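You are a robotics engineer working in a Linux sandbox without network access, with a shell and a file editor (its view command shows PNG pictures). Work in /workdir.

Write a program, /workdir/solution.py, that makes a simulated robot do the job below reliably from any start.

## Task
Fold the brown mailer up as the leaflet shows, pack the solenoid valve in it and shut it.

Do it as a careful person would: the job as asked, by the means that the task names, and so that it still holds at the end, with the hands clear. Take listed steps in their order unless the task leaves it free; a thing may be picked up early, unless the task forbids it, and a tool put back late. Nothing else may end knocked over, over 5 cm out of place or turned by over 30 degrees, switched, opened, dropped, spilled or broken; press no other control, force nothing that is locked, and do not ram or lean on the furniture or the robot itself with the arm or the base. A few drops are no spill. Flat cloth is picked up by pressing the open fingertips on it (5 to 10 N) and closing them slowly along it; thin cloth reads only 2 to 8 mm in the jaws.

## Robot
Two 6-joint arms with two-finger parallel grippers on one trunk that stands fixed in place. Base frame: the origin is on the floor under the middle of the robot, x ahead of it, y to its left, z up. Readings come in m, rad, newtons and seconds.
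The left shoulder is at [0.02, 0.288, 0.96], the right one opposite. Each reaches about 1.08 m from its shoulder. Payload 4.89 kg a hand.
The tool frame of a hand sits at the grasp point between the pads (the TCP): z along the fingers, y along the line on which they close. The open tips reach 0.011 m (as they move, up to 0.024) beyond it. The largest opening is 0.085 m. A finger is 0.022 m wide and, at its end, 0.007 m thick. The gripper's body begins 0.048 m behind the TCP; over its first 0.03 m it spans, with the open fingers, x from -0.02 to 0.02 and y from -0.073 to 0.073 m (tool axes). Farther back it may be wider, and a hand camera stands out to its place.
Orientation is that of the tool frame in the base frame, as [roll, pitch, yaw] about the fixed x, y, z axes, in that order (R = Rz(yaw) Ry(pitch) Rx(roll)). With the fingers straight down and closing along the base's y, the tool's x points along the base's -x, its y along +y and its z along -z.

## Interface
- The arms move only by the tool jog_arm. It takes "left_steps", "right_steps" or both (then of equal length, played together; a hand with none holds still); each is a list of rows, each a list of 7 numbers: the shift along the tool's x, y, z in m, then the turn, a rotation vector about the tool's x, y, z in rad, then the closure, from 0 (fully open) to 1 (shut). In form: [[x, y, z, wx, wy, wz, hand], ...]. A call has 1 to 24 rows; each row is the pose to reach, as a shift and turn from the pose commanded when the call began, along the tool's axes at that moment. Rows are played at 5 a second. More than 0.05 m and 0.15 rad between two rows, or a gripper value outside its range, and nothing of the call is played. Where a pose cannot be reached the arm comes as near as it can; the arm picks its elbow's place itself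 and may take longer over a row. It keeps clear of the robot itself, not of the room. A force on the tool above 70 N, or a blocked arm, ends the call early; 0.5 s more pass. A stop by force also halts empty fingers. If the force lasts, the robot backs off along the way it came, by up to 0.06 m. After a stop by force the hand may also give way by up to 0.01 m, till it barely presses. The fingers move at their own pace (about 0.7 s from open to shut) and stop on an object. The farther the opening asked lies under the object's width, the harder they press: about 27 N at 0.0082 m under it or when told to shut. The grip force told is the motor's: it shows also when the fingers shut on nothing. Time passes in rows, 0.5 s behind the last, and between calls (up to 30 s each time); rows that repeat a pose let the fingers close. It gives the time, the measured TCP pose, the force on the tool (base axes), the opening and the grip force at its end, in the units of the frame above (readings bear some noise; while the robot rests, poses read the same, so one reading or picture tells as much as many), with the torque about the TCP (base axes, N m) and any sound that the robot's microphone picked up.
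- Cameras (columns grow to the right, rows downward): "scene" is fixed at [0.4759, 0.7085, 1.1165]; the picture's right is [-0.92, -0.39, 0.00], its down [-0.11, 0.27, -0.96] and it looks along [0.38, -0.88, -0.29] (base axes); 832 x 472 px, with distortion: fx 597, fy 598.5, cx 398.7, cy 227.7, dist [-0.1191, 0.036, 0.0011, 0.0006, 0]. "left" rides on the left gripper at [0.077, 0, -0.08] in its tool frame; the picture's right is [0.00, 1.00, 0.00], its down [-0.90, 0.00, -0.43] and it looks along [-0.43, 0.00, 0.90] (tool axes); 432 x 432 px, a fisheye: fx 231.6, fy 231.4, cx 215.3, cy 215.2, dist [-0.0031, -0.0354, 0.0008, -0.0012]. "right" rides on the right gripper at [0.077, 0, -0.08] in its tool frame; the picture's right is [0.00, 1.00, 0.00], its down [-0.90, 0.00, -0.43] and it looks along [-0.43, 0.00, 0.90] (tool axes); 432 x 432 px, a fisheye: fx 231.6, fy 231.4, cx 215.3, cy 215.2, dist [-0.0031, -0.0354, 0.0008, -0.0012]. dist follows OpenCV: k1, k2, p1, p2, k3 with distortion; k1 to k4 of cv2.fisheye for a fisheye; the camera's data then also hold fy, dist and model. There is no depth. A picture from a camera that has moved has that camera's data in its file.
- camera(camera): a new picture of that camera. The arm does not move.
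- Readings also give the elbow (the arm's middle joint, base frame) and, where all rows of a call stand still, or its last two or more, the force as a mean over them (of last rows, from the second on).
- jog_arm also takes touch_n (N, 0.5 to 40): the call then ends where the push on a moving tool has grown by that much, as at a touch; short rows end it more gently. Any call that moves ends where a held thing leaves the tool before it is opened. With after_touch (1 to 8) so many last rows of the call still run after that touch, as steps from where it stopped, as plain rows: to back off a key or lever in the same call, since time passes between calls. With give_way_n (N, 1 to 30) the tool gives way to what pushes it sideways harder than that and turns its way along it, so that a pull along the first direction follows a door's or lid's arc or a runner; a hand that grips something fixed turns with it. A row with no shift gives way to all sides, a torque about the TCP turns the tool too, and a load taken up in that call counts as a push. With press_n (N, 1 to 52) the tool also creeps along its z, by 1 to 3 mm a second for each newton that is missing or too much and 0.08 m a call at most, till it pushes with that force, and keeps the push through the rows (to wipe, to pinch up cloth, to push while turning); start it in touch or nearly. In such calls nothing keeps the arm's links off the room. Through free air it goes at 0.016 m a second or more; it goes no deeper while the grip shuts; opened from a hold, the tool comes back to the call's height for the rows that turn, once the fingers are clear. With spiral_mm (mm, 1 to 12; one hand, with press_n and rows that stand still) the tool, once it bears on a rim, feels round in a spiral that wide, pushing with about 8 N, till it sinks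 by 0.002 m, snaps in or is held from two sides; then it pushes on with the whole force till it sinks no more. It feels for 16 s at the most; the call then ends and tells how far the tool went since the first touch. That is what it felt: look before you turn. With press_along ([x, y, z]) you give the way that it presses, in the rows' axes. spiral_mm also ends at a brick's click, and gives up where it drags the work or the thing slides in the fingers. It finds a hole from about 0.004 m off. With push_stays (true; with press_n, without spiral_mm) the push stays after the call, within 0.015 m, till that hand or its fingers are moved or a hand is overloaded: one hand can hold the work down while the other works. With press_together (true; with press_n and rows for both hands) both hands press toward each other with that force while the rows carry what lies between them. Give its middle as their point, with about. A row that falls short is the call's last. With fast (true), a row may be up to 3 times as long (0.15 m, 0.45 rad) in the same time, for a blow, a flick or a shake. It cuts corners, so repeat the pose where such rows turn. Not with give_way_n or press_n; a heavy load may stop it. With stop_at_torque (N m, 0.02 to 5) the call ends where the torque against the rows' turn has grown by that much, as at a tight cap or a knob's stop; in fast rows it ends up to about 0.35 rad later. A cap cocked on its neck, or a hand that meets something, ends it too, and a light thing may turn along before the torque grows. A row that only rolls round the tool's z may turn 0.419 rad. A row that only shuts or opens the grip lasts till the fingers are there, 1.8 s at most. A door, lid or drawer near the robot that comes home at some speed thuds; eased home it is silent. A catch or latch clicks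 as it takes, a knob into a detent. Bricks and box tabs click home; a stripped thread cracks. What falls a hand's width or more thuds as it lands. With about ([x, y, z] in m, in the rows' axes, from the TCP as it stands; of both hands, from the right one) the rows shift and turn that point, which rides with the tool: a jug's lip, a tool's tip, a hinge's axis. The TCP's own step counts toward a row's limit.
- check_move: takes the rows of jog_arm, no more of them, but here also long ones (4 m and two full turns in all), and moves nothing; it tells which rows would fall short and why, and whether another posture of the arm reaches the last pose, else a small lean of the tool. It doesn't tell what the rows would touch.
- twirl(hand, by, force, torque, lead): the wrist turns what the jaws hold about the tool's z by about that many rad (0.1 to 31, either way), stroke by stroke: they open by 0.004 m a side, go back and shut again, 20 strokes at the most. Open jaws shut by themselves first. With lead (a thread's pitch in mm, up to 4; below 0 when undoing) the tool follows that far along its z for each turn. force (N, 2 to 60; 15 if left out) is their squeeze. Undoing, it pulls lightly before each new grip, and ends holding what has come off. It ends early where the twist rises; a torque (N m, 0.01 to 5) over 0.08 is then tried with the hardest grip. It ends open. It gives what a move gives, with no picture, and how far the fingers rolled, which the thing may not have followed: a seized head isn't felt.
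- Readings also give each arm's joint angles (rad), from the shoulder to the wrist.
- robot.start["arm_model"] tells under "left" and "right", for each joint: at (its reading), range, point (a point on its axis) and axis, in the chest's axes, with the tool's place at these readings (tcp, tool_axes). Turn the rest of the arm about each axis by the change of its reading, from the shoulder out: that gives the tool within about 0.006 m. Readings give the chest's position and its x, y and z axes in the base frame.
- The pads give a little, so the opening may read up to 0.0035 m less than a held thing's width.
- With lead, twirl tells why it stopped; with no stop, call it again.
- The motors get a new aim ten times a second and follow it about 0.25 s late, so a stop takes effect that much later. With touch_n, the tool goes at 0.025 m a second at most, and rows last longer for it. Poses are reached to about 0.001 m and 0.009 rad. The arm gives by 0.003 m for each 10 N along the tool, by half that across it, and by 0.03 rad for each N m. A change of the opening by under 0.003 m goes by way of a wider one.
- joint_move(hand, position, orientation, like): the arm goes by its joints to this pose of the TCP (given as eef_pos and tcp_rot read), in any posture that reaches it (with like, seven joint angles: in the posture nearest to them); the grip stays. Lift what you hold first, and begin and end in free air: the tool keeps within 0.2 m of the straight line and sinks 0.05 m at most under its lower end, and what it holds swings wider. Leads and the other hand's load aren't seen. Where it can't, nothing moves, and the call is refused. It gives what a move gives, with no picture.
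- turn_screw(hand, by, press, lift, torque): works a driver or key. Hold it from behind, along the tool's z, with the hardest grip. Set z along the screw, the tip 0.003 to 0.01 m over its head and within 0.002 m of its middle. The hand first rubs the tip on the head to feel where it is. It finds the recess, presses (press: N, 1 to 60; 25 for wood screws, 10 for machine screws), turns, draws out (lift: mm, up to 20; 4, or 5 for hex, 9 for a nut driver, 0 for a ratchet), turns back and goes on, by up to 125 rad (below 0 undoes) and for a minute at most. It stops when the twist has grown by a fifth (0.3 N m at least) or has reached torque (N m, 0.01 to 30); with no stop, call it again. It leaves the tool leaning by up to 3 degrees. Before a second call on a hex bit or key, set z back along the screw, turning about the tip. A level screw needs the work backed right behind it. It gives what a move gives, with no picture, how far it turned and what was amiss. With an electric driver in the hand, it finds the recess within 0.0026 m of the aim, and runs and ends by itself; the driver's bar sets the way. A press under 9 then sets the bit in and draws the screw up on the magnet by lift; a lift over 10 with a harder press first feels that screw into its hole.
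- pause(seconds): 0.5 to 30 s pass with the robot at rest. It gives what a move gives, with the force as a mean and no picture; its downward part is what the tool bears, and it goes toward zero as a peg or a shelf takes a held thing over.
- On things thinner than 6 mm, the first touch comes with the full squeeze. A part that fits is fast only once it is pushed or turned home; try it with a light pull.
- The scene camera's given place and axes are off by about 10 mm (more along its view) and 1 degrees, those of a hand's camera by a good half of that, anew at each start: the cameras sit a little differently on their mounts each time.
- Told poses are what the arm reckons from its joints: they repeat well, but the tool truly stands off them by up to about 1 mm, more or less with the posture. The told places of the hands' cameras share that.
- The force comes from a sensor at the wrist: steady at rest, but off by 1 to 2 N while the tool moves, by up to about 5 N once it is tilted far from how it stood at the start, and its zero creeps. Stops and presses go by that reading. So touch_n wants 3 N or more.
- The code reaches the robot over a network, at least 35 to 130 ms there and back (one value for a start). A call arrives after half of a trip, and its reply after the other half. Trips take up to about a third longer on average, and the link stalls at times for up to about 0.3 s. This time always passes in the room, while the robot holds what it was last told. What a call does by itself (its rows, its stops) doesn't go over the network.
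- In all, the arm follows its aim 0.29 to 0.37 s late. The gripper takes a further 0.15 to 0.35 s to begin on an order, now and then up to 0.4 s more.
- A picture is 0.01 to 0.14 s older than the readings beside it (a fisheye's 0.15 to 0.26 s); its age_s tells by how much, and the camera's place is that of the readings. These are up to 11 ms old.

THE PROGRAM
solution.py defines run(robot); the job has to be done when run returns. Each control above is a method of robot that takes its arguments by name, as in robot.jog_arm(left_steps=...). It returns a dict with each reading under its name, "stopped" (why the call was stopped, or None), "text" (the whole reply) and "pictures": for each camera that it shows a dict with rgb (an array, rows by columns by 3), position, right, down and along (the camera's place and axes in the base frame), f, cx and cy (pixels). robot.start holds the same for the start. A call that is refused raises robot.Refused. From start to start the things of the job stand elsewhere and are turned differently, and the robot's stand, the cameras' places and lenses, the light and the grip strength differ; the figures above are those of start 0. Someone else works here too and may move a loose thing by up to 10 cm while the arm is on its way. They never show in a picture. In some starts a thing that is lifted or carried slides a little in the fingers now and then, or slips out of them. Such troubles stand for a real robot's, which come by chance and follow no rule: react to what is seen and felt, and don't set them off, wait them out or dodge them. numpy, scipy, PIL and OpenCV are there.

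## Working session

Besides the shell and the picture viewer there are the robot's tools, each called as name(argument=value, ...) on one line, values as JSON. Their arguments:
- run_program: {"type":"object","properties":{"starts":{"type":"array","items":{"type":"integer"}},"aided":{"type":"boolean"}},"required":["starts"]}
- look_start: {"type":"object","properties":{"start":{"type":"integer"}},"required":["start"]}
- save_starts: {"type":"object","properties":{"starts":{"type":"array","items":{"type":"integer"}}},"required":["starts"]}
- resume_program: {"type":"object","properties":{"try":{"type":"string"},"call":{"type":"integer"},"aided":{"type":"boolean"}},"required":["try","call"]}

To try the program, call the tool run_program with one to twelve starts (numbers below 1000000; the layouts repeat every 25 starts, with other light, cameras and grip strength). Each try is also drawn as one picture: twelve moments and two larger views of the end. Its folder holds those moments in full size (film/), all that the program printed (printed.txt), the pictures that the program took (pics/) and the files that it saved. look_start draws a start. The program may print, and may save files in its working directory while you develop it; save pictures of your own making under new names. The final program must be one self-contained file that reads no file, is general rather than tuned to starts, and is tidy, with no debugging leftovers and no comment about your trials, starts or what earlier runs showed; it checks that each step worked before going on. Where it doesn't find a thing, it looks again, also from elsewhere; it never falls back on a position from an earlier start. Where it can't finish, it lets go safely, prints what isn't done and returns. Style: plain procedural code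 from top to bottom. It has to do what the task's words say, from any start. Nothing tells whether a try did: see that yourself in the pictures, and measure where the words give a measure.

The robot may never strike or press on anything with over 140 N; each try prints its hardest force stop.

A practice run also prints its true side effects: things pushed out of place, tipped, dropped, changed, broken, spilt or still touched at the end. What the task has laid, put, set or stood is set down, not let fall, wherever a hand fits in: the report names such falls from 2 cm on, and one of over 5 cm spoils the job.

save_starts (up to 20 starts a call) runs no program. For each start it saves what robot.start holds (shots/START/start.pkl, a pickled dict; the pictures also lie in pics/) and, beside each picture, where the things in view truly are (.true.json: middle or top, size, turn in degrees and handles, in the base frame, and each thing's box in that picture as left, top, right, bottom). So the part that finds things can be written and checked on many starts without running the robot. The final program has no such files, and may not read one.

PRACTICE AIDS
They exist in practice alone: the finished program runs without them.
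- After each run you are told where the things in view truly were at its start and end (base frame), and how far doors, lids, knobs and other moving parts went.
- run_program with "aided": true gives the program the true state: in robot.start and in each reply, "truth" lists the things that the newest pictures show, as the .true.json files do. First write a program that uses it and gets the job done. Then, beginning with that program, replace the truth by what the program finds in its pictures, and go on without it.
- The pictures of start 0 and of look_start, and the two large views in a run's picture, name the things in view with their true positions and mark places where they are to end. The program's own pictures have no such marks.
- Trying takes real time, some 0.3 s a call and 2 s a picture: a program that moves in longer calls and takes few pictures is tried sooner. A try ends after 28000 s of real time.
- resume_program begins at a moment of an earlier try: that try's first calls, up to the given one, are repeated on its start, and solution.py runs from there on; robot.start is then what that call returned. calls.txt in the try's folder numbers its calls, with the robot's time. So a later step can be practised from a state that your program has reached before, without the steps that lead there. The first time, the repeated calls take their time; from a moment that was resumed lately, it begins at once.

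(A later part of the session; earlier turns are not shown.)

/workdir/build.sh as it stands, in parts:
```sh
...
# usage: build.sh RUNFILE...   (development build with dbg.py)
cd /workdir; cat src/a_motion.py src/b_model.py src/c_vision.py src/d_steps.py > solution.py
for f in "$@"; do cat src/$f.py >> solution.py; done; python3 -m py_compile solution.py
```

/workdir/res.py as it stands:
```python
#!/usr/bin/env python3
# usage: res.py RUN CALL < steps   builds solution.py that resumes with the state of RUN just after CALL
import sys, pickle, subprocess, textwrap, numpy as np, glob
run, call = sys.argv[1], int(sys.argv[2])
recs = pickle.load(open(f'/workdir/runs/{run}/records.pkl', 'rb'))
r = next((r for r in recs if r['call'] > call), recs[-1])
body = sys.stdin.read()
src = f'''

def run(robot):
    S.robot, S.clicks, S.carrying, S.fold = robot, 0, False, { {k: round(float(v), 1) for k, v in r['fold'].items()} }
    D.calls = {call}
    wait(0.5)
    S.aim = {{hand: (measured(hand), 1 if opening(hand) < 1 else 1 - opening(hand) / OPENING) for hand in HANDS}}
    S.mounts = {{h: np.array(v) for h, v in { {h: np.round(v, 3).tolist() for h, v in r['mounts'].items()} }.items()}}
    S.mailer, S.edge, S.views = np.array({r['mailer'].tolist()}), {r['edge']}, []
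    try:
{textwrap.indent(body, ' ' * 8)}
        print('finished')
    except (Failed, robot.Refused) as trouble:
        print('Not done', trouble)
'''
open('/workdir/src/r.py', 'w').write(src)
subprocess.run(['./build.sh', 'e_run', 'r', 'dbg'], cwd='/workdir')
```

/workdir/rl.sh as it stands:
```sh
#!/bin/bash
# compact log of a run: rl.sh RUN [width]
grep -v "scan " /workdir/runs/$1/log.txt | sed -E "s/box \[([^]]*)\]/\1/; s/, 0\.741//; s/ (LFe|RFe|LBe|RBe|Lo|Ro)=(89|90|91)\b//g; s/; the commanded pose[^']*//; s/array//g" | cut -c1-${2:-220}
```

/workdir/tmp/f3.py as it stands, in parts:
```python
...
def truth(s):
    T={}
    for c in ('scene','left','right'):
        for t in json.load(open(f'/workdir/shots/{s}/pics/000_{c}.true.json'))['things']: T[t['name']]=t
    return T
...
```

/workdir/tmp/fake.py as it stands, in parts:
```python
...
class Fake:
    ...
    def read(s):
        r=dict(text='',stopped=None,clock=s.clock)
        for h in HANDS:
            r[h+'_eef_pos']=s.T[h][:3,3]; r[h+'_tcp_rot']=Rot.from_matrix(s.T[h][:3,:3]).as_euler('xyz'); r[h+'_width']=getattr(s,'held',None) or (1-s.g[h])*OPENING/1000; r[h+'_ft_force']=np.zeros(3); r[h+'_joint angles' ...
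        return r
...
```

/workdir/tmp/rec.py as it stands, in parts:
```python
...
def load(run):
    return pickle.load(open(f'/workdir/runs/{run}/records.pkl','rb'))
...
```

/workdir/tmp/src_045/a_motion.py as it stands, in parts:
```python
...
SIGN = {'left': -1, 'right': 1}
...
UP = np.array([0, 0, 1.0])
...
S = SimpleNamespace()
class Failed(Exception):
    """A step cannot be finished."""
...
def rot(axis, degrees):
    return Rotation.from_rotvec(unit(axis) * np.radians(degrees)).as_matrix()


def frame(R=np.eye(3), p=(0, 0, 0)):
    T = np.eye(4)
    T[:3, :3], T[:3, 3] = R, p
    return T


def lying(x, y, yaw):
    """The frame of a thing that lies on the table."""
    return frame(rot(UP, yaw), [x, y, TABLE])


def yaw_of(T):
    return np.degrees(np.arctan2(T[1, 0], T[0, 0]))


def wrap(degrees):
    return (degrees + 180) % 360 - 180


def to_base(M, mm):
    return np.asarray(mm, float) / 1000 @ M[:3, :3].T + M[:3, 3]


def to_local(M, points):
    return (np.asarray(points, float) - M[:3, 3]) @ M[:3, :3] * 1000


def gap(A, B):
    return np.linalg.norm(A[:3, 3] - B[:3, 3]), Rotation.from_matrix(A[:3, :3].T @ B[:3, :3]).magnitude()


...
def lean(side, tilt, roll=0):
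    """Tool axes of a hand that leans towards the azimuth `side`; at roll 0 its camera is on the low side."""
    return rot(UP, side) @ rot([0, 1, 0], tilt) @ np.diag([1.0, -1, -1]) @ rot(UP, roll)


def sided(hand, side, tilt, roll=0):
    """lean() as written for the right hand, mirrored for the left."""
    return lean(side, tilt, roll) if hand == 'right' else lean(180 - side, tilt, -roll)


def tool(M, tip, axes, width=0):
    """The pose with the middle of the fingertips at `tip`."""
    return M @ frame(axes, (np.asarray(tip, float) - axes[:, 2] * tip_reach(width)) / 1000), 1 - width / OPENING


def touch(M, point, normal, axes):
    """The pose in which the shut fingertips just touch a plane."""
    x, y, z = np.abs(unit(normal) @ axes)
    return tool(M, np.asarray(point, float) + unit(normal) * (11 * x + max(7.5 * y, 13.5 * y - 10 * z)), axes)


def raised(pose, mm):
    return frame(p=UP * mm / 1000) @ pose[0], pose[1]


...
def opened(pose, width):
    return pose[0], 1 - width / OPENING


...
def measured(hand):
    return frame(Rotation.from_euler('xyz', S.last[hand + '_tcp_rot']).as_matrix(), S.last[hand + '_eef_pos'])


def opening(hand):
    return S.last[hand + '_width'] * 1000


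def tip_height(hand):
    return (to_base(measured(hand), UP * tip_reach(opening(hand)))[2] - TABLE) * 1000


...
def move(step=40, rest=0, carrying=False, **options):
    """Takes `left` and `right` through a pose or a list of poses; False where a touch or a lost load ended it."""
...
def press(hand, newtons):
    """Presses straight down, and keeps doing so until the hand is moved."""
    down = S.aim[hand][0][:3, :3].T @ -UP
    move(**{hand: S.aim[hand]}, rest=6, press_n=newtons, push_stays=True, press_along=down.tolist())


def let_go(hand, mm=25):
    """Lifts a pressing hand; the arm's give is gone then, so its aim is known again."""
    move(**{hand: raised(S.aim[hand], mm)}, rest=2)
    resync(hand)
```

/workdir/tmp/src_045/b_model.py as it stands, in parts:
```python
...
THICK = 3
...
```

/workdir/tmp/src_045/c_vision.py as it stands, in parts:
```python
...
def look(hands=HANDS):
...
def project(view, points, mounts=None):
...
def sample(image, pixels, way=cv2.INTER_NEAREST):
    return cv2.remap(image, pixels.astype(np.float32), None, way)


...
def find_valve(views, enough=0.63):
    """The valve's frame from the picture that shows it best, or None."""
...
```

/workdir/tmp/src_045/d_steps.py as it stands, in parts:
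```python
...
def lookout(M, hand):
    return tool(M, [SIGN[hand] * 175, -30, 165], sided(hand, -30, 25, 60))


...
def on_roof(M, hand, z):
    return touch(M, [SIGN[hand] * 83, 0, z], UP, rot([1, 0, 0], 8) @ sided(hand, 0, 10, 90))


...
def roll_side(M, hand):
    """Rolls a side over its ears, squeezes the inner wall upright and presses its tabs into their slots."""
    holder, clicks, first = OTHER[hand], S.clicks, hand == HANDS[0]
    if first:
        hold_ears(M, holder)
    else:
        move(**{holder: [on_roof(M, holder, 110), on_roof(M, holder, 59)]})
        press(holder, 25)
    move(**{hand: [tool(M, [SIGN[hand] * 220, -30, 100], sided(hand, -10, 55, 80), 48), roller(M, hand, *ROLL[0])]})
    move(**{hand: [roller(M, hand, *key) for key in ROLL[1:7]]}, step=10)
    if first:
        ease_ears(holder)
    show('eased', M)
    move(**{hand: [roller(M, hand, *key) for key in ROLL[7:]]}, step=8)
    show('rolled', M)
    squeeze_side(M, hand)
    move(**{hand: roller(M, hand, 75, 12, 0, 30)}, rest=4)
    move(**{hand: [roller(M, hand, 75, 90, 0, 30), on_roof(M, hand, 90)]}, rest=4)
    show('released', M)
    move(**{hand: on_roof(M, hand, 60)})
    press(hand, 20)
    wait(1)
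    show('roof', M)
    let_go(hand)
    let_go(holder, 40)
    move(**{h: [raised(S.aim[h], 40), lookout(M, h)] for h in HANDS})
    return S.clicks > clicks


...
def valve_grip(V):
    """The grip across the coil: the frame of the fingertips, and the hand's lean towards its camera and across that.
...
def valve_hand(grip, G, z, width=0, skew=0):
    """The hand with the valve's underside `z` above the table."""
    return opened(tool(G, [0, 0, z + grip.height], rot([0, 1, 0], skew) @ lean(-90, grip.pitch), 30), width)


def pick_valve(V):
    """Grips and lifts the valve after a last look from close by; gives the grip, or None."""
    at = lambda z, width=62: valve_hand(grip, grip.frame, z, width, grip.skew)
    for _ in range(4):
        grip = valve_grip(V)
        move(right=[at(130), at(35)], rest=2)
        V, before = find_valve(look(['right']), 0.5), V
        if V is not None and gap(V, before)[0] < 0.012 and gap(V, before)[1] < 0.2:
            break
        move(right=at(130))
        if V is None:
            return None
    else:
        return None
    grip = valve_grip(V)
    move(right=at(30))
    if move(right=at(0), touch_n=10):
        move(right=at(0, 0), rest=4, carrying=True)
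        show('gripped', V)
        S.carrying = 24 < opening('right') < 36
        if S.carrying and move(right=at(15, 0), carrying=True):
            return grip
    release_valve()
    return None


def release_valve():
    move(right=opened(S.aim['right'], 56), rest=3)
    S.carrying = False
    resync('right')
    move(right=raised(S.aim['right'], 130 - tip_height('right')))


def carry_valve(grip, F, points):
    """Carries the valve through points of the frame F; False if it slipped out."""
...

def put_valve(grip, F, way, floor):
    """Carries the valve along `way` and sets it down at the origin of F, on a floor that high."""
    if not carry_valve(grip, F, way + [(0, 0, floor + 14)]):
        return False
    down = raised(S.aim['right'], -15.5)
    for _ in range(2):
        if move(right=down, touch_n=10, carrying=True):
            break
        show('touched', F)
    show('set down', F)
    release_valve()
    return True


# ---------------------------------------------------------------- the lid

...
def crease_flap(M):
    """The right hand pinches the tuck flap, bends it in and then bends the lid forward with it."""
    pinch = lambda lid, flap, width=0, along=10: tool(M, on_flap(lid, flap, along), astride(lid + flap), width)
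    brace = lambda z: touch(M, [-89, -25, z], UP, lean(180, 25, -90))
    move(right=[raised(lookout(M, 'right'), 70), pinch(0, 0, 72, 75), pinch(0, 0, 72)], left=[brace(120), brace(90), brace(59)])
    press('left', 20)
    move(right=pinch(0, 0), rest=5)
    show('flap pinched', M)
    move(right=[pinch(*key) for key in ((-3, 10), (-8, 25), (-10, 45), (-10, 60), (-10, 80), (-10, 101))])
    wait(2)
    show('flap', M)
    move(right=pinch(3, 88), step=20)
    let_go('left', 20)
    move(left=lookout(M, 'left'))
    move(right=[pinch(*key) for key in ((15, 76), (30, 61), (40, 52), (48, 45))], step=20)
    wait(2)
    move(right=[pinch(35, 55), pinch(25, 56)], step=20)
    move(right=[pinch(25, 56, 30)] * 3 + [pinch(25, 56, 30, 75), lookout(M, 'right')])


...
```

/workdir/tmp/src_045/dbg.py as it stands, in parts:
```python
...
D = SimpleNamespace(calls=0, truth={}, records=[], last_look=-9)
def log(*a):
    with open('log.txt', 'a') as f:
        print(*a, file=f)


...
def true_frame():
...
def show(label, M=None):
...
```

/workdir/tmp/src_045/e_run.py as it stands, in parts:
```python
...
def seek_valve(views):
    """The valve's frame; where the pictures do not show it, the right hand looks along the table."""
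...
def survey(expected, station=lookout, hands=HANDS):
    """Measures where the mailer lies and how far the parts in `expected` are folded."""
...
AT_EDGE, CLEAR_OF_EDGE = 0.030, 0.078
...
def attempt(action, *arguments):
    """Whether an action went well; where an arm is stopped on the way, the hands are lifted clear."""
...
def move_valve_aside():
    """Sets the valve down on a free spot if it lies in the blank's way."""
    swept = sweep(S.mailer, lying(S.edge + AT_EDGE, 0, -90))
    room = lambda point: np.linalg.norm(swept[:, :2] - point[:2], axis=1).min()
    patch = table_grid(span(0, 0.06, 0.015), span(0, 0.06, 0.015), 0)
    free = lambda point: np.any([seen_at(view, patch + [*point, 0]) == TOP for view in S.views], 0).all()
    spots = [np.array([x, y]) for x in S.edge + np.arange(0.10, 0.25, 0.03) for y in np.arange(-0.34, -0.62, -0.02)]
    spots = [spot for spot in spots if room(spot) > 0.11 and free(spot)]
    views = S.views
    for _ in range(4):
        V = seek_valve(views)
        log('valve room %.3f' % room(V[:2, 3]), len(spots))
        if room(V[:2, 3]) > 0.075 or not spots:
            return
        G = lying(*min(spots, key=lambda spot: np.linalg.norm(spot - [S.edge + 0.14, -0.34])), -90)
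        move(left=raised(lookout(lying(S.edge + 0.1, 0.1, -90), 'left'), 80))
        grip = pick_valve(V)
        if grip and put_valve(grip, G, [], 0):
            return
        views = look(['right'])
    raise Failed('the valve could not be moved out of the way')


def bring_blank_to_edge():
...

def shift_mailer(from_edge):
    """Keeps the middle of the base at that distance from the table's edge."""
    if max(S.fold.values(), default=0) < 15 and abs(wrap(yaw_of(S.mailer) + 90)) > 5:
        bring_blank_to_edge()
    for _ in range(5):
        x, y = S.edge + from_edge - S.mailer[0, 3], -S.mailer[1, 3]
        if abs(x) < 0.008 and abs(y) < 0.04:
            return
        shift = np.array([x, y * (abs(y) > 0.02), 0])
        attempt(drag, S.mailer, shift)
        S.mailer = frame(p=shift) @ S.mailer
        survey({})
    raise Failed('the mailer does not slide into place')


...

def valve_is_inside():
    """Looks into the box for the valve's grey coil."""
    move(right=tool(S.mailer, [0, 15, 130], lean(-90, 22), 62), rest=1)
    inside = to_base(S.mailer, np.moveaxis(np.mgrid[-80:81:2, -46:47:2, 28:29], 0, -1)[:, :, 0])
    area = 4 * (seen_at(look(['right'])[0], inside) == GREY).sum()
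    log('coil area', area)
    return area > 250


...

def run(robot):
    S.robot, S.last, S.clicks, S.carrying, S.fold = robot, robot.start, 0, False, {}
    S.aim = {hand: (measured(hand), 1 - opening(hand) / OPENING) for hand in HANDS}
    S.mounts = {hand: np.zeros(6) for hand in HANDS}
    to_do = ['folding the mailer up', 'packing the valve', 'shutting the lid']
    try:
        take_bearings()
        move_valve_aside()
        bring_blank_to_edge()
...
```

View /workdir/tmp/inside.png

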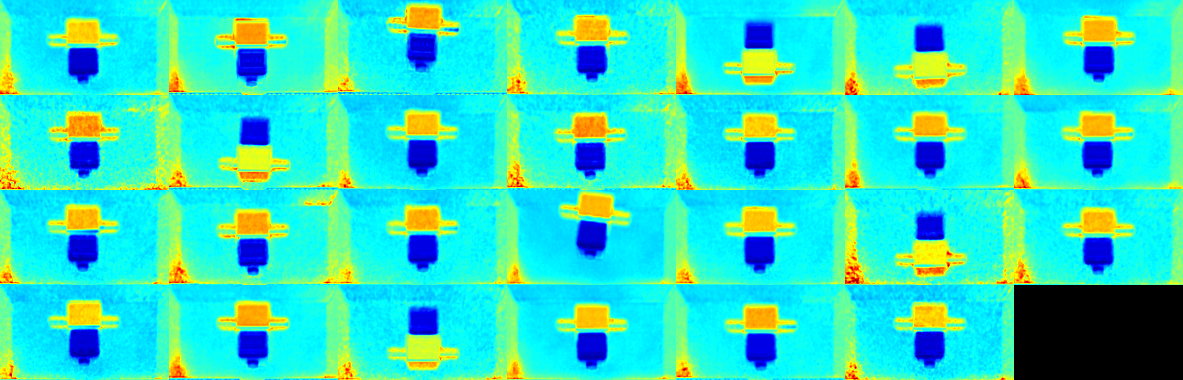

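```bash
cd /workdir && cat > tmp/v3.py <<'E'
exec(open('/workdir/tmp/rec.py').read())
for run in ('046_start36','044_start22','046_start29'):
    for r in load(run):
        if 'right inner wall' in r['fold'] and 'left wing' not in r['fold']:
            v=[t for t in r['truth'] or [] if t['name']=='solenoid valve']
            S.last=r['last']
            if v: print(run,r['call'],r['hand'],'tool',np.round(to_local(measured('right'),v[0]['centre'])),'box',np.round(to_local(r['mailer'],v[0]['centre'])),v[0]['yaw'],v[0]['tilt'],round(opening('right'),1))
E
python3 tmp/v3.py; ./rl.sh 044_start22 260 | sed -n '/gripped/,/coil/p' | tail -7 | cut -c1-220; sed -n 187,197p runs/046_start36/calls.txt; python3 - <<'E'
import json,glob
f=sorted(glob.glob('/workdir/shots/0/pics/*right*.true.json')+glob.glob('/workdir/shots/0/*right*.true.json'))
print(f)
for t in json.load(open(f[0])) if isinstance(json.load(open(f[0])),list) else json.load(open(f[0]))['things']:
    if 'valve' in t['name']: print(t)
E
```

```text
046_start36 180 left tool [-220.  -96.  203.] box [208. 226.  13.] 122.0 0 0.0
046_start36 181 right tool [-220.  -96.  203.] box [208. 226.  13.] 122.0 0 0.0
046_start36 183 right tool [-94. 155. 286.] box [211. 226.  13.] 122.0 0 61.9
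046_start36 185 right tool [-5. -1. 53.] box [211. 226.  13.] 122.0 0 61.9
046_start36 192 left tool [-24.  -3.  40.] box [242.  16.  13.] 81.0 0 30.8
046_start36 199 left tool [ -7. 104. 232.] box [ 2. 16. 16.] 82.0 0 0.0
046_start36 200 right tool [ -7. 104. 232.] box [ 2. 16. 16.] 82.0 0 0.0
046_start36 202 right tool [ 40.  -3. 125.] box [ 2. 16. 16.] 82.0 0 61.9
046_start36 210 left tool [ -6. 105. 232.] box [ 2. 14. 16.] 82.0 0 0.0
046_start36 211 right tool [ -6. 105. 232.] box [ 2. 14. 16.] 82.0 0 0.0
044_start22 160 left tool [ -38. -238.  105.] box [368.  34.  13.] 90.0 0 0.0
044_start22 161 right tool [ -38. -238.  105.] box [368.  34.  13.] 90.0 0 0.0
044_start22 163 right tool [-2. -2. 53.] box [371.  38.  13.] 90.0 0 62.1
044_start22 170 left tool [-24.  -3.  38.] box [243.  17.  14.] 87.0 0 30.8
044_start22 176 left tool [ -7. 105. 233.] box [ 1. 17. 16.] 91.0 0 0.0
044_start22 177 right tool [ -7. 105. 233.] box [ 1. 17. 16.] 91.0 0 0.0
044_start22 179 right tool [ 41.  -3. 125.] box [ 2. 15. 16.] 91.0 0 62.1
044_start22 187 left tool [ -4. 104. 231.] box [ 3. 12. 16.] 92.0 0 0.0
044_start22 188 right tool [ -4. 104. 231.] box [ 3. 12. 16.] 92.0 0 0.0
046_start29 180 left tool [-190. -209.  154.] box [329. 193.  13.] 88.0 0 0.0
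046_start29 181 right tool [-190. -209.  154.] box [329. 193.  13.] 88.0 0 0.0
046_start29 183 right tool [-116.   35.  291.] box [335. 190.  13.] 88.0 0 61.7
046_start29 185 right tool [-3. -2. 54.] box [335. 190.  13.] 88.0 0 61.7
046_start29 192 left tool [-11.   0.  19.] box [240.  -1.  28.] 91.0 0 30.0
046_start29 198 left tool [ 10. 108. 228.] box [-1. -2. 16.] 91.0 0 0.0
046_start29 199 right tool [ 10. 108. 228.] box [-1. -2. 16.] 91.0 0 0.0
046_start29 201 right tool [ 57.   1. 116.] box [-1. -1. 16.] 91.0 0 61.7
046_start29 209 left tool [ 11. 109. 228.] box [-1. -3. 16.] 91.0 0 0.0
046_start29 210 right tool [ 11. 109. 228.] box [-1. -3. 16.] 91.0 0 0.0
valve score 0.80
[166 326s] gripped: 0.649, 0.007 y-87 F=88 B=87 Lt=95 Li=85 Rt=89 | r -0,11,5.6 F-0,1,1 w30
[170 330s] == survey at 0.069,0.008,-86.2 err -1.1,-0.8,0.6 Lt=76/95 Li=94/85 [273]
   ! 172 ['stopped in row 1 (right hand): the force on the tool changed by as much as was asked'] ['l', ([-0., -2.,  0.]), ([0.3, 0. , 0.1])] ['r', ([-1., -1.,  3.]), ([ 0. , -0.2,  0. ])]
[172 336s] set down: 0.651, 0.008 y-86 F=88 B=87 Lt=95 Li=85 Rt=89 Ri=90 | r -0,-11,24.4 F1,-1,3 w30
[177 341s] == survey at 0.070,0.009,-85.0 err -1.0,-1.2,0.6 Lt=76/95 Li=94/85 [278, 307]
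coil area 532
187 352.9 s jog_arm
188 355.2 s jog_arm
189 356.2 s jog_arm
190 359.3 s jog_arm
191 360.5 s jog_arm
192 360.6 s camera
193 364.5 s jog_arm
194 365.7 s jog_arm
195 366.9 s jog_arm
196 368.8 s jog_arm
197 370.2 s jog_arm
['/workdir/shots/0/pics/000_right.true.json']
{'name': 'solenoid valve', 'centre': [0.726, -0.235, 0.753], 'size': [0.074, 0.059, 0.027], 'yaw': 26.0, 'tilt': 0, 'foot_top_z': [0.74, 0.767], 'box': [202, 234, 235, 266]}
```

```bash
cd /workdir && python3 - <<'E'
import re
p='src/d_steps.py'; s=open(p).read()
old=s[s.index('def put_valve('):s.index('# ---------------------------------------------------------------- the lid')]
new='''def put_valve(grip, F, floor, height):
    """Sets the valve down at the origin of F, by touch for the last `height` mm, since it may have slid in the fingers."""
    if not carry_valve(grip, F, [(0, 0, floor + height)]):
        return False
    move(right=raised(S.aim['right'], -height - 1.5), touch_n=10, carrying=True)
    show('set down', F)
    release_valve()
    return True


def brace(M):
    """The left hand holds the box down by its left wall."""
    move(left=[touch(M, [-89, -25, z], UP, lean(180, 25, -90)) for z in (120, 90, 59)])
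    press('left', 20)


def centre_valve(M, coil):
    """Pushes a valve that has fallen into the box away from the wall, where a wing would land on it."""
    side = np.sign(coil[0])
    at = lambda x, z: tool(M, [side * x, np.clip(coil[1], -6, 16), z], rot([1, 0, 0], 10) @ lean(0, 0))
    brace(M)
    move(right=[at(73, 130), at(73, 70)], rest=2)
    move(right=at(73, 9), touch_n=5)
    show('touched', M)
    z = tip_height('right')
    move(right=[at(22, z), at(35, z), at(35, 130)], step=10)
    show('touched', M)
    let_go('left', 40)


'''
s=s.replace(old,new)
s=s.replace('''    brace = lambda z: touch(M, [-89, -25, z], UP, lean(180, 25, -90))
    move(right=[raised(lookout(M, 'right'), 70), pinch(0, 0, 72, 75), pinch(0, 0, 72)], left=[brace(120), brace(90), brace(59)])
    press('left', 20)
''','''    move(right=[raised(lookout(M, 'right'), 70), pinch(0, 0, 72, 75), pinch(0, 0, 72)])
    brace(M)
''')
s=s.replace('''    return touch(M, [SIGN[hand] * 83, 0, z], UP, rot([1, 0, 0], 8) @ sided(hand, 0, 10, 90))
''','''    """The fingertips flat across the top of a side wall."""
    return tool(M, [SIGN[hand] * 89, 0, z], sided(hand, 0, 0))
''')
s=s.replace("on_roof(M, holder, 59)","on_roof(M, holder, 60)").replace("on_roof(M, hand, 60)})","on_roof(M, hand, 62)})")
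open(p,'w').write(s)

p='src/e_run.py'; s=open(p).read()
s=s.replace("put_valve(grip, G, [], 0)","put_valve(grip, G, 0, 15)")
old=s[s.index('def valve_is_inside'):s.index('def run(robot)')]
new='''def coil_in_box():
    """Where in the box the valve's grey coil is seen, or None."""
    move(right=tool(S.mailer, [0, 15, 130], lean(-90, 22), 62), rest=1)
    view = look(['right'])[0]
    inside = np.moveaxis(np.mgrid[-90:91, -46:47, 28:29], 0, -1)[:, :, 0]
    coil = inside[abs(sample(view.warm, project(view, to_base(S.mailer, inside))) - 0.07) < 0.1]
    log('coil area', len(coil), coil.mean(0).round() if len(coil) else '')
    return coil.mean(0) if len(coil) > 300 else None


def bring_valve():
    """Carries the valve low over the table and wide of the standing lid, then over the right wall into the box."""
    V = seek_valve(S.views)
    behind = min(to_local(S.mailer, V[:3, 3])[1], 150)
    grip = pick_valve(V)
    if grip and carry_valve(grip, S.mailer, [(285, behind, 15), (240, 0, 15)]):
        survey({}, hands=['left'])
        if carry_valve(grip, S.mailer, [(215, 0, 15), (155, 0, 84), (0, 0, 84)]):
            put_valve(grip, S.mailer, THICK, 25)


def make_room():
    """Draws the empty box away from a valve that has fallen beside it."""
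    V = find_valve(S.views)
    x = 125 if V is None else to_local(S.mailer, V[:3, 3])[0]
    if x < 195 and S.mailer[1, 3] < 0.06:
        shift_mailer(CLEAR_OF_EDGE, S.mailer[1, 3] + (210 - x) / 1000)


def pack_valve():
    shift_mailer(CLEAR_OF_EDGE)
    coil = None
    for _ in range(7):
        if coil is None:
            attempt(bring_valve)
        else:
            attempt(centre_valve, S.mailer, coil)
        survey({})
        coil = coil_in_box()
        if coil is None:
            make_room()
        elif abs(coil[0]) < 25:
            return
    raise Failed('the valve did not get into the box')


'''
s=s.replace(old,new)
s=s.replace('''def shift_mailer(from_edge):
    """Keeps the middle of the base at that distance from the table's edge."""''','''def shift_mailer(from_edge, left=0):
    """Keeps the middle of the base at that distance from the table's edge, and about that far to the left."""''')
s=s.replace("-S.mailer[1, 3]\n","left - S.mailer[1, 3]\n")
open(p,'w').write(s)
E
sed -n '/^def shift_mailer/,/^def fold_step/p' src/e_run.py; grep -n "176\|177\|178\|179\|18[0-9] " runs/046_start29/calls.txt | head -14; ./rl.sh 046_start29 | sed -n '/dragged.*Lt/,/gripped/p' | cut -c1-150
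```

```text
def shift_mailer(from_edge, left=0):
    """Keeps the middle of the base at that distance from the table's edge, and about that far to the left."""
    if max(S.fold.values(), default=0) < 15 and abs(wrap(yaw_of(S.mailer) + 90)) > 5:
        bring_blank_to_edge()
    for _ in range(5):
        x, y = S.edge + from_edge - S.mailer[0, 3], left - S.mailer[1, 3]
        if abs(x) < 0.008 and abs(y) < 0.04:
            return
        shift = np.array([x, y * (abs(y) > 0.02), 0])
        attempt(drag, S.mailer, shift)
        S.mailer = frame(p=shift) @ S.mailer
        survey({})
    raise Failed('the mailer does not slide into place')


def fold_step(action, hands, expected, short, at_edge=False, station=lookout):
101:101 179.1 s jog_arm
176:176 333.5 s jog_arm
177:177 335.4 s jog_arm
178:178 337.2 s jog_arm
179:179 339.1 s jog_arm
180:180 339.2 s camera
181:181 339.3 s camera
182:182 341.9 s jog_arm
183:183 342.0 s camera
184:184 344.9 s jog_arm
185:185 344.9 s camera
186:186 346.0 s jog_arm
187:187 347.9 s jog_arm
188:188 350.2 s jog_arm
[177 335s] dragged: 0.707, 0.008 y-90 F=88 B=86 Lt=94 Li=85 Rt=94 Ri=85 | r -0,61,4.6 F0,-5,12 w0
[181 339s] == survey at 0.077,0.009,-88.9 err -0.7,0.2,0.9 Lt=79/94 Li=93/85 [268, 300]
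valve score 0.62
valve score 0.84
valve score 0.82
[188 350s] gripped: 0.707, 0.008 y-90 F=88 B=86 Lt=94 Li=85 VALVE [1.0, 1.0, 13.0] t0 | r 0,9,6.8 F-0,1,0 w30
```

```bash
cd /workdir && python3 - <<'E'
p='src/e_run.py'; s=open(p).read()
old=s[s.index('def shift_mailer'):s.index('def fold_step')]
new='''def slide_mailer(x, y):
    attempt(drag, S.mailer, np.array([x, y, 0]))
    S.mailer = frame(p=[x, y, 0]) @ S.mailer
    survey({})


def shift_mailer(from_edge):
    """Keeps the middle of the base at that distance from the table's edge."""
    if max(S.fold.values(), default=0) < 15 and abs(wrap(yaw_of(S.mailer) + 90)) > 5:
        bring_blank_to_edge()
    for _ in range(5):
        x, y = S.edge + from_edge - S.mailer[0, 3], -S.mailer[1, 3]
        if abs(x) < 0.008 and abs(y) < 0.04:
            return
        slide_mailer(x, y * (abs(y) > 0.02))
    raise Failed('the mailer does not slide into place')


'''
s=s.replace(old,new)
old=s[s.index('def make_room'):s.index('def pack_valve')]
new='''def make_room():
    """Draws the empty box away from a valve that has fallen beside it."""
    V = find_valve(S.views)
    if (V is None or to_local(S.mailer, V[:3, 3])[0] < 200) and S.mailer[1, 3] < 0.06:
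        slide_mailer(0, 0.08)


'''
s=s.replace(old,new)
open(p,'w').write(s)
E
cat > tmp/droptest.txt <<'E'
global carry_valve
real, plan = carry_valve, []
def where(label):
    v = D.truth.get('solenoid valve')
    log('##', label, v and (np.round(to_local(true_frame() if 'brown mailer' in D.truth else S.mailer, v['centre'])).tolist(), 'yaw', v['yaw'], 'tilt', v['tilt']))
def carry_valve(grip, F, points):
    if len(points) == 3 and plan:
        x = plan.pop()
        real(grip, F, points[:2] + [(x, 0, 84)])
        move(right=opened(S.aim['right'], 42), rest=4)
        where('dropped at %d' % x)
        release_valve()
        where('dropped at %d' % x)
        return False
    return real(grip, F, points)
survey({})
for x in XS:
    plan.append(x)
    pack_valve()
    where('packed')
    if x == XS[-1]:
        break
    v = D.truth['solenoid valve']
    V = lying(v['centre'][0], v['centre'][1], v['yaw'])
    grip = valve_grip(V)
    at = lambda z, width=44: valve_hand(grip, grip.frame, z, width)
    move(right=[at(130), at(50)])
    move(right=at(4), touch_n=10)
    move(right=at(4, 0), rest=4, carrying=True)
    move(right=at(90, 0), carrying=True)
    real(grip, S.mailer, [(0, 0, 90), (250, 0, 90), (290, 0, 30)])
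    put_valve(grip, S.mailer @ frame(p=[0.33, 0, 0]), 0, 15)
    survey({})
E
(echo "XS = [120, 100, 80, 65, 50]"; cat tmp/droptest.txt) | python3 -c "
import sys
t=sys.stdin.read().split('\n'); t[0],t[1]=t[1],t[0]; print('\n'.join(t))" | ./res.py 046_start29 181 && tail -5 src/r.py
```

```text
        print('finished')
    except (Failed, robot.Refused) as trouble:
        print('Not done', trouble)
```

resume_program(try="046_start29", call=181, aided=true)

```text
start 29: the program ran to its end; ended at 715 s after 249 calls; force stops 0; side effects: pk valve was dropped, not set down; solenoid valve was let fall 8 cm into its place; picture: runs/048_start29/film.png
truly, at the start (base frame, m): brown mailer middle [0.789, -0.03, 0.741], turned 35.0 degrees; solenoid valve middle [0.903, -0.323, 0.753], turned 88.0 degrees; brown mailer inside top [0.787, -0.027, 0.743], turned 35.0 degrees; brown mailer tuck flap middle [0.655, 0.165, 0.741], turned to -0.0 degrees (shut 90.0, open 0.0); brown mailer lid middle [0.698, 0.103, 0.741], turned to -0.0 degrees (shut 90.0, open 0.0); brown mailer left lid wing middle [0.613, 0.046, 0.741], turned to 0.0 degrees (shut 90.0, open 0.0); brown mailer right lid wing middle [0.781, 0.161, 0.741], turned to 0.0 degrees (shut 90.0, open 0.0); brown mailer back wall middle [0.743, 0.037, 0.741], turned to -0.0 degrees (shut 90.0, open 0.0); brown mailer left back ear middle [0.651, -0.029, 0.741], turned to 0.0 degrees (shut 90.0, open 0.0); brown mailer right back ear middle [0.838, 0.1, 0.741], turned to 0.0 degrees (shut 90.0, open 0.0); brown mailer left inner wall middle [0.639, -0.134, 0.741], turned to 0.0 degrees (shut 90.0, open 0.0); brown mailer left front ear middle [0.741, -0.161, 0.741], turned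 to -0.0 degrees (shut 90.0, open 0.0); brown mailer left wall top middle [0.664, -0.116, 0.741], turned to 0.0 degrees (shut 90.0, open 0.0); brown mailer left outer wall middle [0.69, -0.099, 0.741], turned to -0.0 degrees (shut 90.0, open 0.0); brown mailer right outer wall middle [0.889, 0.038, 0.741], turned to -0.0 degrees (shut 90.0, open 0.0); brown mailer right wall top middle [0.915, 0.056, 0.741], turned to 0.0 degrees (shut 90.0, open 0.0)
truly, at the end (base frame, m): brown mailer middle [0.716, 0.021, 0.741], turned -94.0 degrees; solenoid valve middle [0.717, 0.024, 0.756], turned 69.0 degrees; brown mailer inside top [0.72, 0.021, 0.743], turned -94.0 degrees; brown mailer lid middle [0.777, 0.017, 0.849], turned to -0.1 degrees (shut 90.0, open 0.0); brown mailer tuck flap middle [0.782, 0.016, 0.925], turned to 0.7 degrees (shut 90.0, open 0.0); brown mailer left lid wing middle [0.785, 0.118, 0.85], turned to 1.1 degrees (shut 90.0, open 0.0); brown mailer right lid wing middle [0.77, -0.085, 0.85], turned to -0.7 degrees (shut 90.0, open 0.0); brown mailer left wall top middle [0.723, 0.111, 0.796], turned to 94.4 degrees (shut 90.0, open 0.0); brown mailer back wall middle [0.772, 0.017, 0.769], turned to 86.0 degrees (shut 90.0, open 0.0); brown mailer right wall top middle [0.709, -0.069, 0.796], turned to 92.4 degrees (shut 90.0, open 0.0); brown mailer front wall middle [0.661, 0.025, 0.769], turned to 88.4 degrees (shut 90.0, open 0.0); brown mailer left inner wall middle [0.722, 0.108, 0.769], turned to 84.9 degrees (shut 90.0, open 0.0); brown mailer right inner wall middle [0.709, -0.065, 0.769], turned to 86.8 degrees (shut 90.0, open 0.0); brown mailer left outer wall middle [0.723, 0.115, 0.769], turned to 89.5 degrees (shut 90.0, open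 0.0); brown mailer right back ear middle [0.741, -0.071, 0.769], turned to 89.4 degrees (shut 90.0, open 0.0); brown mailer right outer wall middle [0.709, -0.072, 0.769], turned to 89.5 degrees (shut 90.0, open 0.0)
truly, parts that move: brown mailer tuck flap turns from 90 (shut) to 0 (open) degrees: -0 at the start, -0 to 0.9 on the way, 0.7 at the end; brown mailer lid turns from 90 (shut) to 0 (open) degrees: -0 at the start, -9.1 to 4.8 on the way, -0.1 at the end; brown mailer left lid wing turns from 90 (shut) to 0 (open) degrees: 0 at the start, 0 to 1.4 on the way, 1.1 at the end; brown mailer right lid wing turns from 90 (shut) to 0 (open) degrees: 0 at the start, -0.8 to 0.8 on the way, -0.7 at the end; brown mailer back wall turns from 90 (shut) to 0 (open) degrees: -0 at the start, -0.5 to 134.4 on the way, 86 at the end; brown mailer left back ear turns from 90 (shut) to 0 (open) degrees: 0 at the start, -0.4 to 153.3 on the way, 89.4 at the end; brown mailer right back ear turns from 90 (shut) to 0 (open) degrees: 0 at the start, -0.4 to 155.3 on the way, 89.4 at the end; brown mailer left inner wall turns from 90 (shut) to 0 (open) degrees: 0 at the start, 0 to 107.4 on the way, 84.9 at the end
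finished
```

```bash
cd /workdir && ./rl.sh 048_start29 400 | sed -E 's/ F=.*(VALVE)/ \1/; s/ (Lt|Li|Rt|Ri|F|B)=[0-9\/]+//g' | grep -v "survey" | cut -c1-150
```

```text
valve score 0.63
valve score 0.84
valve score 0.81
[192 353s] gripped: 0.707, 0.008 y-90 VALVE [1.0, 2.0, 13.0] t0 | r 0,12,5.0 F-1,0,0 w30
## dropped at 120 ([136.0, -32.0, 14.0], 'yaw', 143.0, 'tilt', 178)
## dropped at 120 ([136.0, -32.0, 14.0], 'yaw', 143.0, 'tilt', 178)
coil area 0 
valve score 0.90
[210 374s] pressed: 0.707, 0.022 y-92 | r 0,6,4.5 F2,-2,9 w0
[211 377s] dragged: 0.716, 0.082 y-93 | r -94,4,4.3 F4,-2,10 w0
valve score 0.97
valve score 0.90
[223 391s] gripped: 0.716, 0.082 y-93 VALVE [0.0, 0.0, 14.0] t178 | r -0,11,6.5 F-1,-0,1 w34
[230 402s] set down: 0.716, 0.082 y-93 VALVE [-0.0, 0.0, 16.0] t178 | r -0,11,9.2 F1,1,0 w34
coil area 756 [-1. 13. 28.]
## packed ([-1.0, 1.0, 17.0], 'yaw', 86.0, 'tilt', 178)
   ! 239 ['stopped in row 2 (right hand): the force on the tool changed by as much as was asked'] ['l', ([-0., -0., -0.]), ([ 0. , -0.1,  0. ])] ['r',
   ! 244 ['stopped in row 1 (right hand): the force on the tool changed by as much as was asked'] ['l', ([-1., -0.,  0.]), ([ 0. , -0.1,  0. ])] ['r',
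[244 423s] set down: 0.717, 0.082 y-93 VALVE [-0.0, -1.0, 13.0] t178 | r 0,-11,19.5 F0,-0,-0 w34
[251 433s] pressed: 0.717, 0.082 y-93 | r 0,5,4.3 F2,-2,10 w0
[252 436s] dragged: 0.715, 0.021 y-92 | r 95,-1,4.5 F-4,-2,13 w0
valve score 0.99
valve score 0.93
[264 449s] gripped: 0.715, 0.021 y-92 VALVE [0.0, -1.0, 14.0] t178 | r 0,11,7.1 F1,-0,2 w34
## dropped at 100 ([256.0, -19.0, 14.0], 'yaw', -8.0, 'tilt', 178)
## dropped at 100 ([256.0, -19.0, 14.0], 'yaw', -8.0, 'tilt', 178)
coil area 0 
valve score 0.98
valve score 0.98
valve score 0.83
[282 474s] gripped: 0.716, 0.031 y-94 VALVE [-0.0, -2.0, 14.0] t178 | r 0,11,6.1 F-0,1,0 w30
[289 486s] set down: 0.716, 0.031 y-94 VALVE [-0.0, 2.0, 16.0] t179 | r 0,-10,8.9 F1,-0,1 w30
coil area 835 [-0. -9. 28.]
## packed ([-1.0, 3.0, 17.0], 'yaw', -94.0, 'tilt', 178)
   ! 298 ['stopped in row 2 (right hand): the force on the tool changed by as much as was asked'] ['l', ([-1., -0.,  0.]), ([ 0.1, -0.1,  0.1])] ['r',
   ! 303 ['stopped in row 1 (right hand): the force on the tool changed by as much as was asked'] ['l', ([-1., -0.,  0.]), ([ 0. , -0.1,  0. ])] ['r',
[303 508s] set down: 0.716, 0.031 y-94 VALVE [-0.0, 2.0, 14.0] t178 | r 1,12,16.4 F-0,-1,1 w34
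valve score 0.91
valve score 0.82
[313 523s] gripped: 0.716, 0.031 y-94 VALVE [-0.0, 0.0, 14.0] t178 | r -0,12,5.7 F-1,1,-0 w30
## dropped at 80 ([28.0, -5.0, 16.0], 'yaw', 83.0, 'tilt', 0)
## dropped at 80 ([28.0, -5.0, 16.0], 'yaw', 83.0, 'tilt', 0)
coil area 856 [ 29. -17.  28.]
   ! 330 ['stopped in row 2 (right hand): the force on the tool changed by as much as was asked'] ['l', ([-4., -0., 20.]), ([-0. ,  0.2, -0. ])] ['r',
[330 549s] touched: 0.715, 0.022 y-94 VALVE [30.0, -5.0, 16.0] t0 | l -88,-25,57.3 F0,-4,20 w0 | r 73,-7,14.2 F0,-0,-0 w0
[331 553s] touched: 0.715, 0.022 y-94 VALVE [-3.0, -6.0, 16.0] t0 | l -88,-25,57.3 F0,-4,20 w0 | r 35,-5,130.9 F1,-0,-0 w0
coil area 853 [ -3. -18.  28.]
## packed ([-5.0, -6.0, 16.0], 'yaw', 88.0, 'tilt', 0)
[344 574s] set down: 0.715, 0.022 y-94 VALVE [1.0, 1.0, 14.0] t0 | r 1,-9,7.0 F1,0,3 w30
valve score 0.88
valve score 0.82
[354 588s] gripped: 0.715, 0.022 y-94 VALVE [1.0, -1.0, 14.0] t0 | r 0,12,3.5 F-0,0,1 w30
## dropped at 65 ([58.0, 0.0, 29.0], 'yaw', 78.0, 'tilt', 48)
## dropped at 65 ([58.0, 0.0, 29.0], 'yaw', 78.0, 'tilt', 48)
coil area 942 [57. -9. 28.]
   ! 371 ['stopped in row 2 (right hand): the force on the tool changed by as much as was asked'] ['l', ([-4.,  1., 19.]), ([-0. ,  0.1, -0. ])] ['r',
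[371 614s] touched: 0.715, 0.022 y-94 VALVE [50.0, 2.0, 16.0] t0 | l -90,-25,57.0 F-1,-4,19 w0 | r 74,-8,29.9 F1,-0,0 w0
[372 619s] touched: 0.715, 0.022 y-94 VALVE [34.0, 3.0, 16.0] t0 | l -90,-25,57.1 F-1,-4,19 w0 | r 35,-5,130.1 F-0,-0,-1 w0
coil area 830 [37. -9. 28.]
   ! 382 ['stopped in row 2 (right hand): the force on the tool changed by as much as was asked'] ['l', ([-4.,  0., 20.]), ([-0. ,  0.1, -0. ])] ['r',
[382 637s] touched: 0.715, 0.022 y-94 VALVE [34.0, 2.0, 16.0] t0 | l -90,-25,57.1 F-0,-4,20 w0 | r 73,-6,11.1 F-0,0,-1 w0
[383 642s] touched: 0.715, 0.022 y-94 VALVE [1.0, 9.0, 16.0] t0 | l -90,-25,57.1 F0,-4,20 w0 | r 35,-6,130.8 F0,0,-1 w0
coil area 818 [-3. -4. 28.]
## packed ([-1.0, 9.0, 16.0], 'yaw', 68.0, 'tilt', 0)
[396 663s] set down: 0.715, 0.021 y-94 VALVE [-0.0, 1.0, 14.0] t0 | r -0,-9,7.5 F1,1,5 w30
valve score 0.88
valve score 0.82
[406 676s] gripped: 0.715, 0.021 y-94 VALVE [-0.0, 0.0, 13.0] t0 | r -0,12,3.0 F-0,-0,0 w30
## dropped at 50 ([41.0, -2.0, 16.0], 'yaw', 82.0, 'tilt', 0)
## dropped at 50 ([41.0, -2.0, 16.0], 'yaw', 82.0, 'tilt', 0)
coil area 805 [ 42. -15.  28.]
[423 703s] touched: 0.716, 0.021 y-94 VALVE [43.0, -3.0, 16.0] t0 | l -89,-25,57.3 F1,-4,20 w0 | r 73,-6,10.0 F1,0,-0 w0
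[424 708s] touched: 0.716, 0.021 y-94 VALVE [-1.0, 2.0, 16.0] t0 | l -89,-24,57.3 F1,-4,19 w0 | r 35,-7,130.8 F1,-0,-0 w0
coil area 836 [ -6. -10.  28.]
## packed ([-3.0, 1.0, 16.0], 'yaw', 69.0, 'tilt', 0)
```

```bash
cd /workdir && python3 - <<'E'
p='src/d_steps.py'; s=open(p).read()
old=s[s.index('def pick_valve('):s.index('def release_valve')]
new='''def lift_valve(at):
    """Lowers the open jaws over the coil, shuts them and lifts; `at` gives the hand's pose for a height and an opening."""
    move(right=at(30))
    if move(right=at(0), touch_n=10) or tip_height('right') < 21:
        move(right=opened(S.aim['right'], 0), rest=4, carrying=True)
        S.carrying = 24 < opening('right') < 38
        if S.carrying and move(right=at(15, 0), carrying=True):
            return True
    release_valve()
    return False


def pick_valve(V):
    """Takes the valve off the table after a last look from close by; gives the grip, or None."""
    at = lambda z, width=62: valve_hand(grip, grip.frame, z, width, grip.skew)
    for _ in range(4):
        grip = valve_grip(V)
        move(right=[at(130), at(35)], rest=2)
        V, before = find_valve(look(['right']), 0.5), V
        if V is not None and gap(V, before)[0] < 0.012 and gap(V, before)[1] < 0.2:
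            grip = valve_grip(V)
            return grip if lift_valve(at) else None
        move(right=at(130))
        if V is None:
            break
    return None


'''
s=s.replace(old,new)
s=s.replace('''

# ---------------------------------------------------------------- the lid''','''

def reseat_valve(M, coil):
    """Takes up a valve that has fallen into the box and sets it down in the middle."""
    grip = valve_grip(M @ frame(rot(UP, 180 * (coil[1] < 0)), [coil[0] / 1000, (coil[1] - 11 * np.sign(coil[1])) / 1000, 0]))
    at = lambda z, width=50: valve_hand(grip, grip.frame, z + THICK, width)
    move(right=at(100))
    return lift_valve(at) and put_valve(grip, M, THICK, 15)


# ---------------------------------------------------------------- the lid''')
open(p,'w').write(s)

p='src/e_run.py'; s=open(p).read()
old=s[s.index('def bring_valve'):s.index('def make_room')]
new='''def bring_valve():
    """Carries the valve low over the table and wide of the standing lid, then over the right wall into the box."""
    V = seek_valve(S.views)
    behind = min(to_local(S.mailer, V[:3, 3])[1], 150)
    grip = pick_valve(V)
    if not (grip and carry_valve(grip, S.mailer, [(285, behind, 15), (240, 0, 15)])):
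        return False
    survey({}, hands=['left'])
    return carry_valve(grip, S.mailer, [(215, 0, 15), (155, 0, 84), (0, 0, 84)]) and put_valve(grip, S.mailer, THICK, 25)


'''
s=s.replace(old,new)
old=s[s.index('def pack_valve'):s.index('def run(robot)')]
new='''def pack_valve():
    shift_mailer(CLEAR_OF_EDGE)
    coil = None
    for _ in range(7):
        if coil is None:
            seated = attempt(bring_valve)
        elif abs(coil[0]) > 15:
            attempt(centre_valve, S.mailer, coil)
        else:
            seated = attempt(reseat_valve, S.mailer, coil)
        survey({})
        coil = coil_in_box()
        if coil is None:
            make_room()
        elif seated and abs(coil[0]) < 25:
            return
    if coil is None or abs(coil[0]) > 25:
        raise Failed('the valve did not get into the box')


'''
s=s.replace(old,new)
open(p,'w').write(s)
E
(echo "XS = [72]"; cat tmp/droptest.txt) | python3 -c "
import sys
t=sys.stdin.read().split('\n'); t[0],t[1]=t[1],t[0]; print('\n'.join(t))" | ./res.py 046_start29 181
```

```text
(no output)
```

resume_program(try="046_start29", call=181, aided=true)

```text
start 29: the program ran to its end; ended at 407 s after 47 calls; force stops 0; side effects: none; picture: runs/049_start29/film.png
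truly, at the start (base frame, m): brown mailer middle [0.789, -0.03, 0.741], turned 35.0 degrees; solenoid valve middle [0.903, -0.323, 0.753], turned 88.0 degrees; brown mailer inside top [0.787, -0.027, 0.743], turned 35.0 degrees; brown mailer tuck flap middle [0.655, 0.165, 0.741], turned to -0.0 degrees (shut 90.0, open 0.0); brown mailer lid middle [0.698, 0.103, 0.741], turned to -0.0 degrees (shut 90.0, open 0.0); brown mailer left lid wing middle [0.613, 0.046, 0.741], turned to 0.0 degrees (shut 90.0, open 0.0); brown mailer right lid wing middle [0.781, 0.161, 0.741], turned to 0.0 degrees (shut 90.0, open 0.0); brown mailer back wall middle [0.743, 0.037, 0.741], turned to -0.0 degrees (shut 90.0, open 0.0); brown mailer left back ear middle [0.651, -0.029, 0.741], turned to 0.0 degrees (shut 90.0, open 0.0); brown mailer right back ear middle [0.838, 0.1, 0.741], turned to 0.0 degrees (shut 90.0, open 0.0); brown mailer left inner wall middle [0.639, -0.134, 0.741], turned to 0.0 degrees (shut 90.0, open 0.0); brown mailer left front ear middle [0.741, -0.161, 0.741], turned to -0.0 degrees (shut 90.0, open 0.0); brown mailer left wall top middle [0.664, -0.116, 0.741], turned to 0.0 degrees (shut 90.0, open 0.0); brown mailer left outer wall middle [0.69, -0.099, 0.741], turned to -0.0 degrees (shut 90.0, open 0.0); brown mailer right outer wall middle [0.889, 0.038, 0.741], turned to -0.0 degrees (shut 90.0, open 0.0); brown mailer right wall top middle [0.915, 0.056, 0.741], turned to 0.0 degrees (shut 90.0, open 0.0)
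truly, at the end (base frame, m): brown mailer middle [0.706, 0.003, 0.741], turned -88.0 degrees; solenoid valve middle [0.712, 0.004, 0.757], turned -88.0 degrees; brown mailer inside top [0.71, 0.003, 0.743], turned -88.0 degrees; brown mailer lid middle [0.767, 0.005, 0.849], turned to 0.1 degrees (shut 90.0, open 0.0); brown mailer tuck flap middle [0.772, 0.005, 0.925], turned to 0.8 degrees (shut 90.0, open 0.0); brown mailer left lid wing middle [0.764, 0.106, 0.85], turned to 1.2 degrees (shut 90.0, open 0.0); brown mailer right lid wing middle [0.771, -0.097, 0.85], turned to -0.8 degrees (shut 90.0, open 0.0); brown mailer left wall top middle [0.704, 0.093, 0.796], turned to 94.5 degrees (shut 90.0, open 0.0); brown mailer back wall middle [0.762, 0.004, 0.769], turned to 86.1 degrees (shut 90.0, open 0.0); brown mailer right wall top middle [0.709, -0.087, 0.796], turned to 93.8 degrees (shut 90.0, open 0.0); brown mailer front wall middle [0.651, 0.001, 0.769], turned to 88.5 degrees (shut 90.0, open 0.0); brown mailer left inner wall middle [0.704, 0.089, 0.769], turned to 84.8 degrees (shut 90.0, open 0.0); brown mailer right inner wall middle [0.709, -0.084, 0.769], turned to 85.4 degrees (shut 90.0, open 0.0); brown mailer left outer wall middle [0.704, 0.096, 0.769], turned to 89.5 degrees (shut 90.0, open 0.0); brown mailer right back ear middle [0.741, -0.086, 0.769], turned to 89.4 degrees (shut 90.0, open 0.0); brown mailer right outer wall middle [0.709, -0.091, 0.769], turned to 89.5 degrees (shut 90.0, open 0.0)
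truly, parts that move: brown mailer tuck flap turns from 90 (shut) to 0 (open) degrees: -0 at the start, -0 to 0.8 on the way, 0.8 at the end; brown mailer lid turns from 90 (shut) to 0 (open) degrees: -0 at the start, -0 to 0.1 on the way, 0.1 at the end; brown mailer left lid wing turns from 90 (shut) to 0 (open) degrees: 0 at the start, 0 to 1.2 on the way, 1.2 at the end; brown mailer right lid wing turns from 90 (shut) to 0 (open) degrees: 0 at the start, -0.8 to 0 on the way, -0.8 at the end; brown mailer back wall turns from 90 (shut) to 0 (open) degrees: -0 at the start, -0 to 86.1 on the way, 86.1 at the end; brown mailer left back ear turns from 90 (shut) to 0 (open) degrees: 0 at the start, 0 to 0 on the way, 0 at the end; brown mailer right back ear turns from 90 (shut) to 0 (open) degrees: 0 at the start, 0 to 89.4 on the way, 89.4 at the end; brown mailer left inner wall turns from 90 (shut) to 0 (open) degrees: 0 at the start, 0 to 84.8 on the way, 84.8 at the end
finished
```

```bash
cd /workdir && ./rl.sh 049_start29 400 | sed -E 's/ F=.*(VALVE)/ \1/; s/ (Lt|Li|Rt|Ri|F|B)=[0-9\/]+//g' | grep -v "survey" | cut -c1-150
```

```text
valve score 0.63
valve score 0.82
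## dropped at 72 ([50.0, -4.0, 29.0], 'yaw', 0.0, 'tilt', 90)
## dropped at 72 ([50.0, -4.0, 29.0], 'yaw', 0.0, 'tilt', 90)
coil area 869 [ 52. -15.  28.]
   ! 207 ['stopped in row 2 (right hand): the force on the tool changed by as much as was asked'] ['l', ([-5.,  0., 20.]), ([-0.,  0.,  0.])] ['r', ([
[207 377s] touched: 0.706, 0.003 y-88 VALVE [51.0, -4.0, 29.0] t90 | l -88,-25,57.2 F-0,-5,20 w0 | r 73,-7,48.8 F0,-0,0 w0
[208 382s] touched: 0.706, 0.003 y-88 VALVE [9.0, 4.0, 17.0] t178 | l -88,-25,57.5 F-0,-5,20 w0 | r 35,-6,128.9 F1,-1,-0 w0
coil area 785 [13. -8. 28.]
[221 400s] set down: 0.706, 0.003 y-88 VALVE [-0.0, 5.0, 16.0] t179 | r 0,-10,8.3 F-0,-1,2 w30
coil area 820 [ 0. -6. 28.]
## packed ([-1.0, 6.0, 17.0], 'yaw', -88.0, 'tilt', 178)
```

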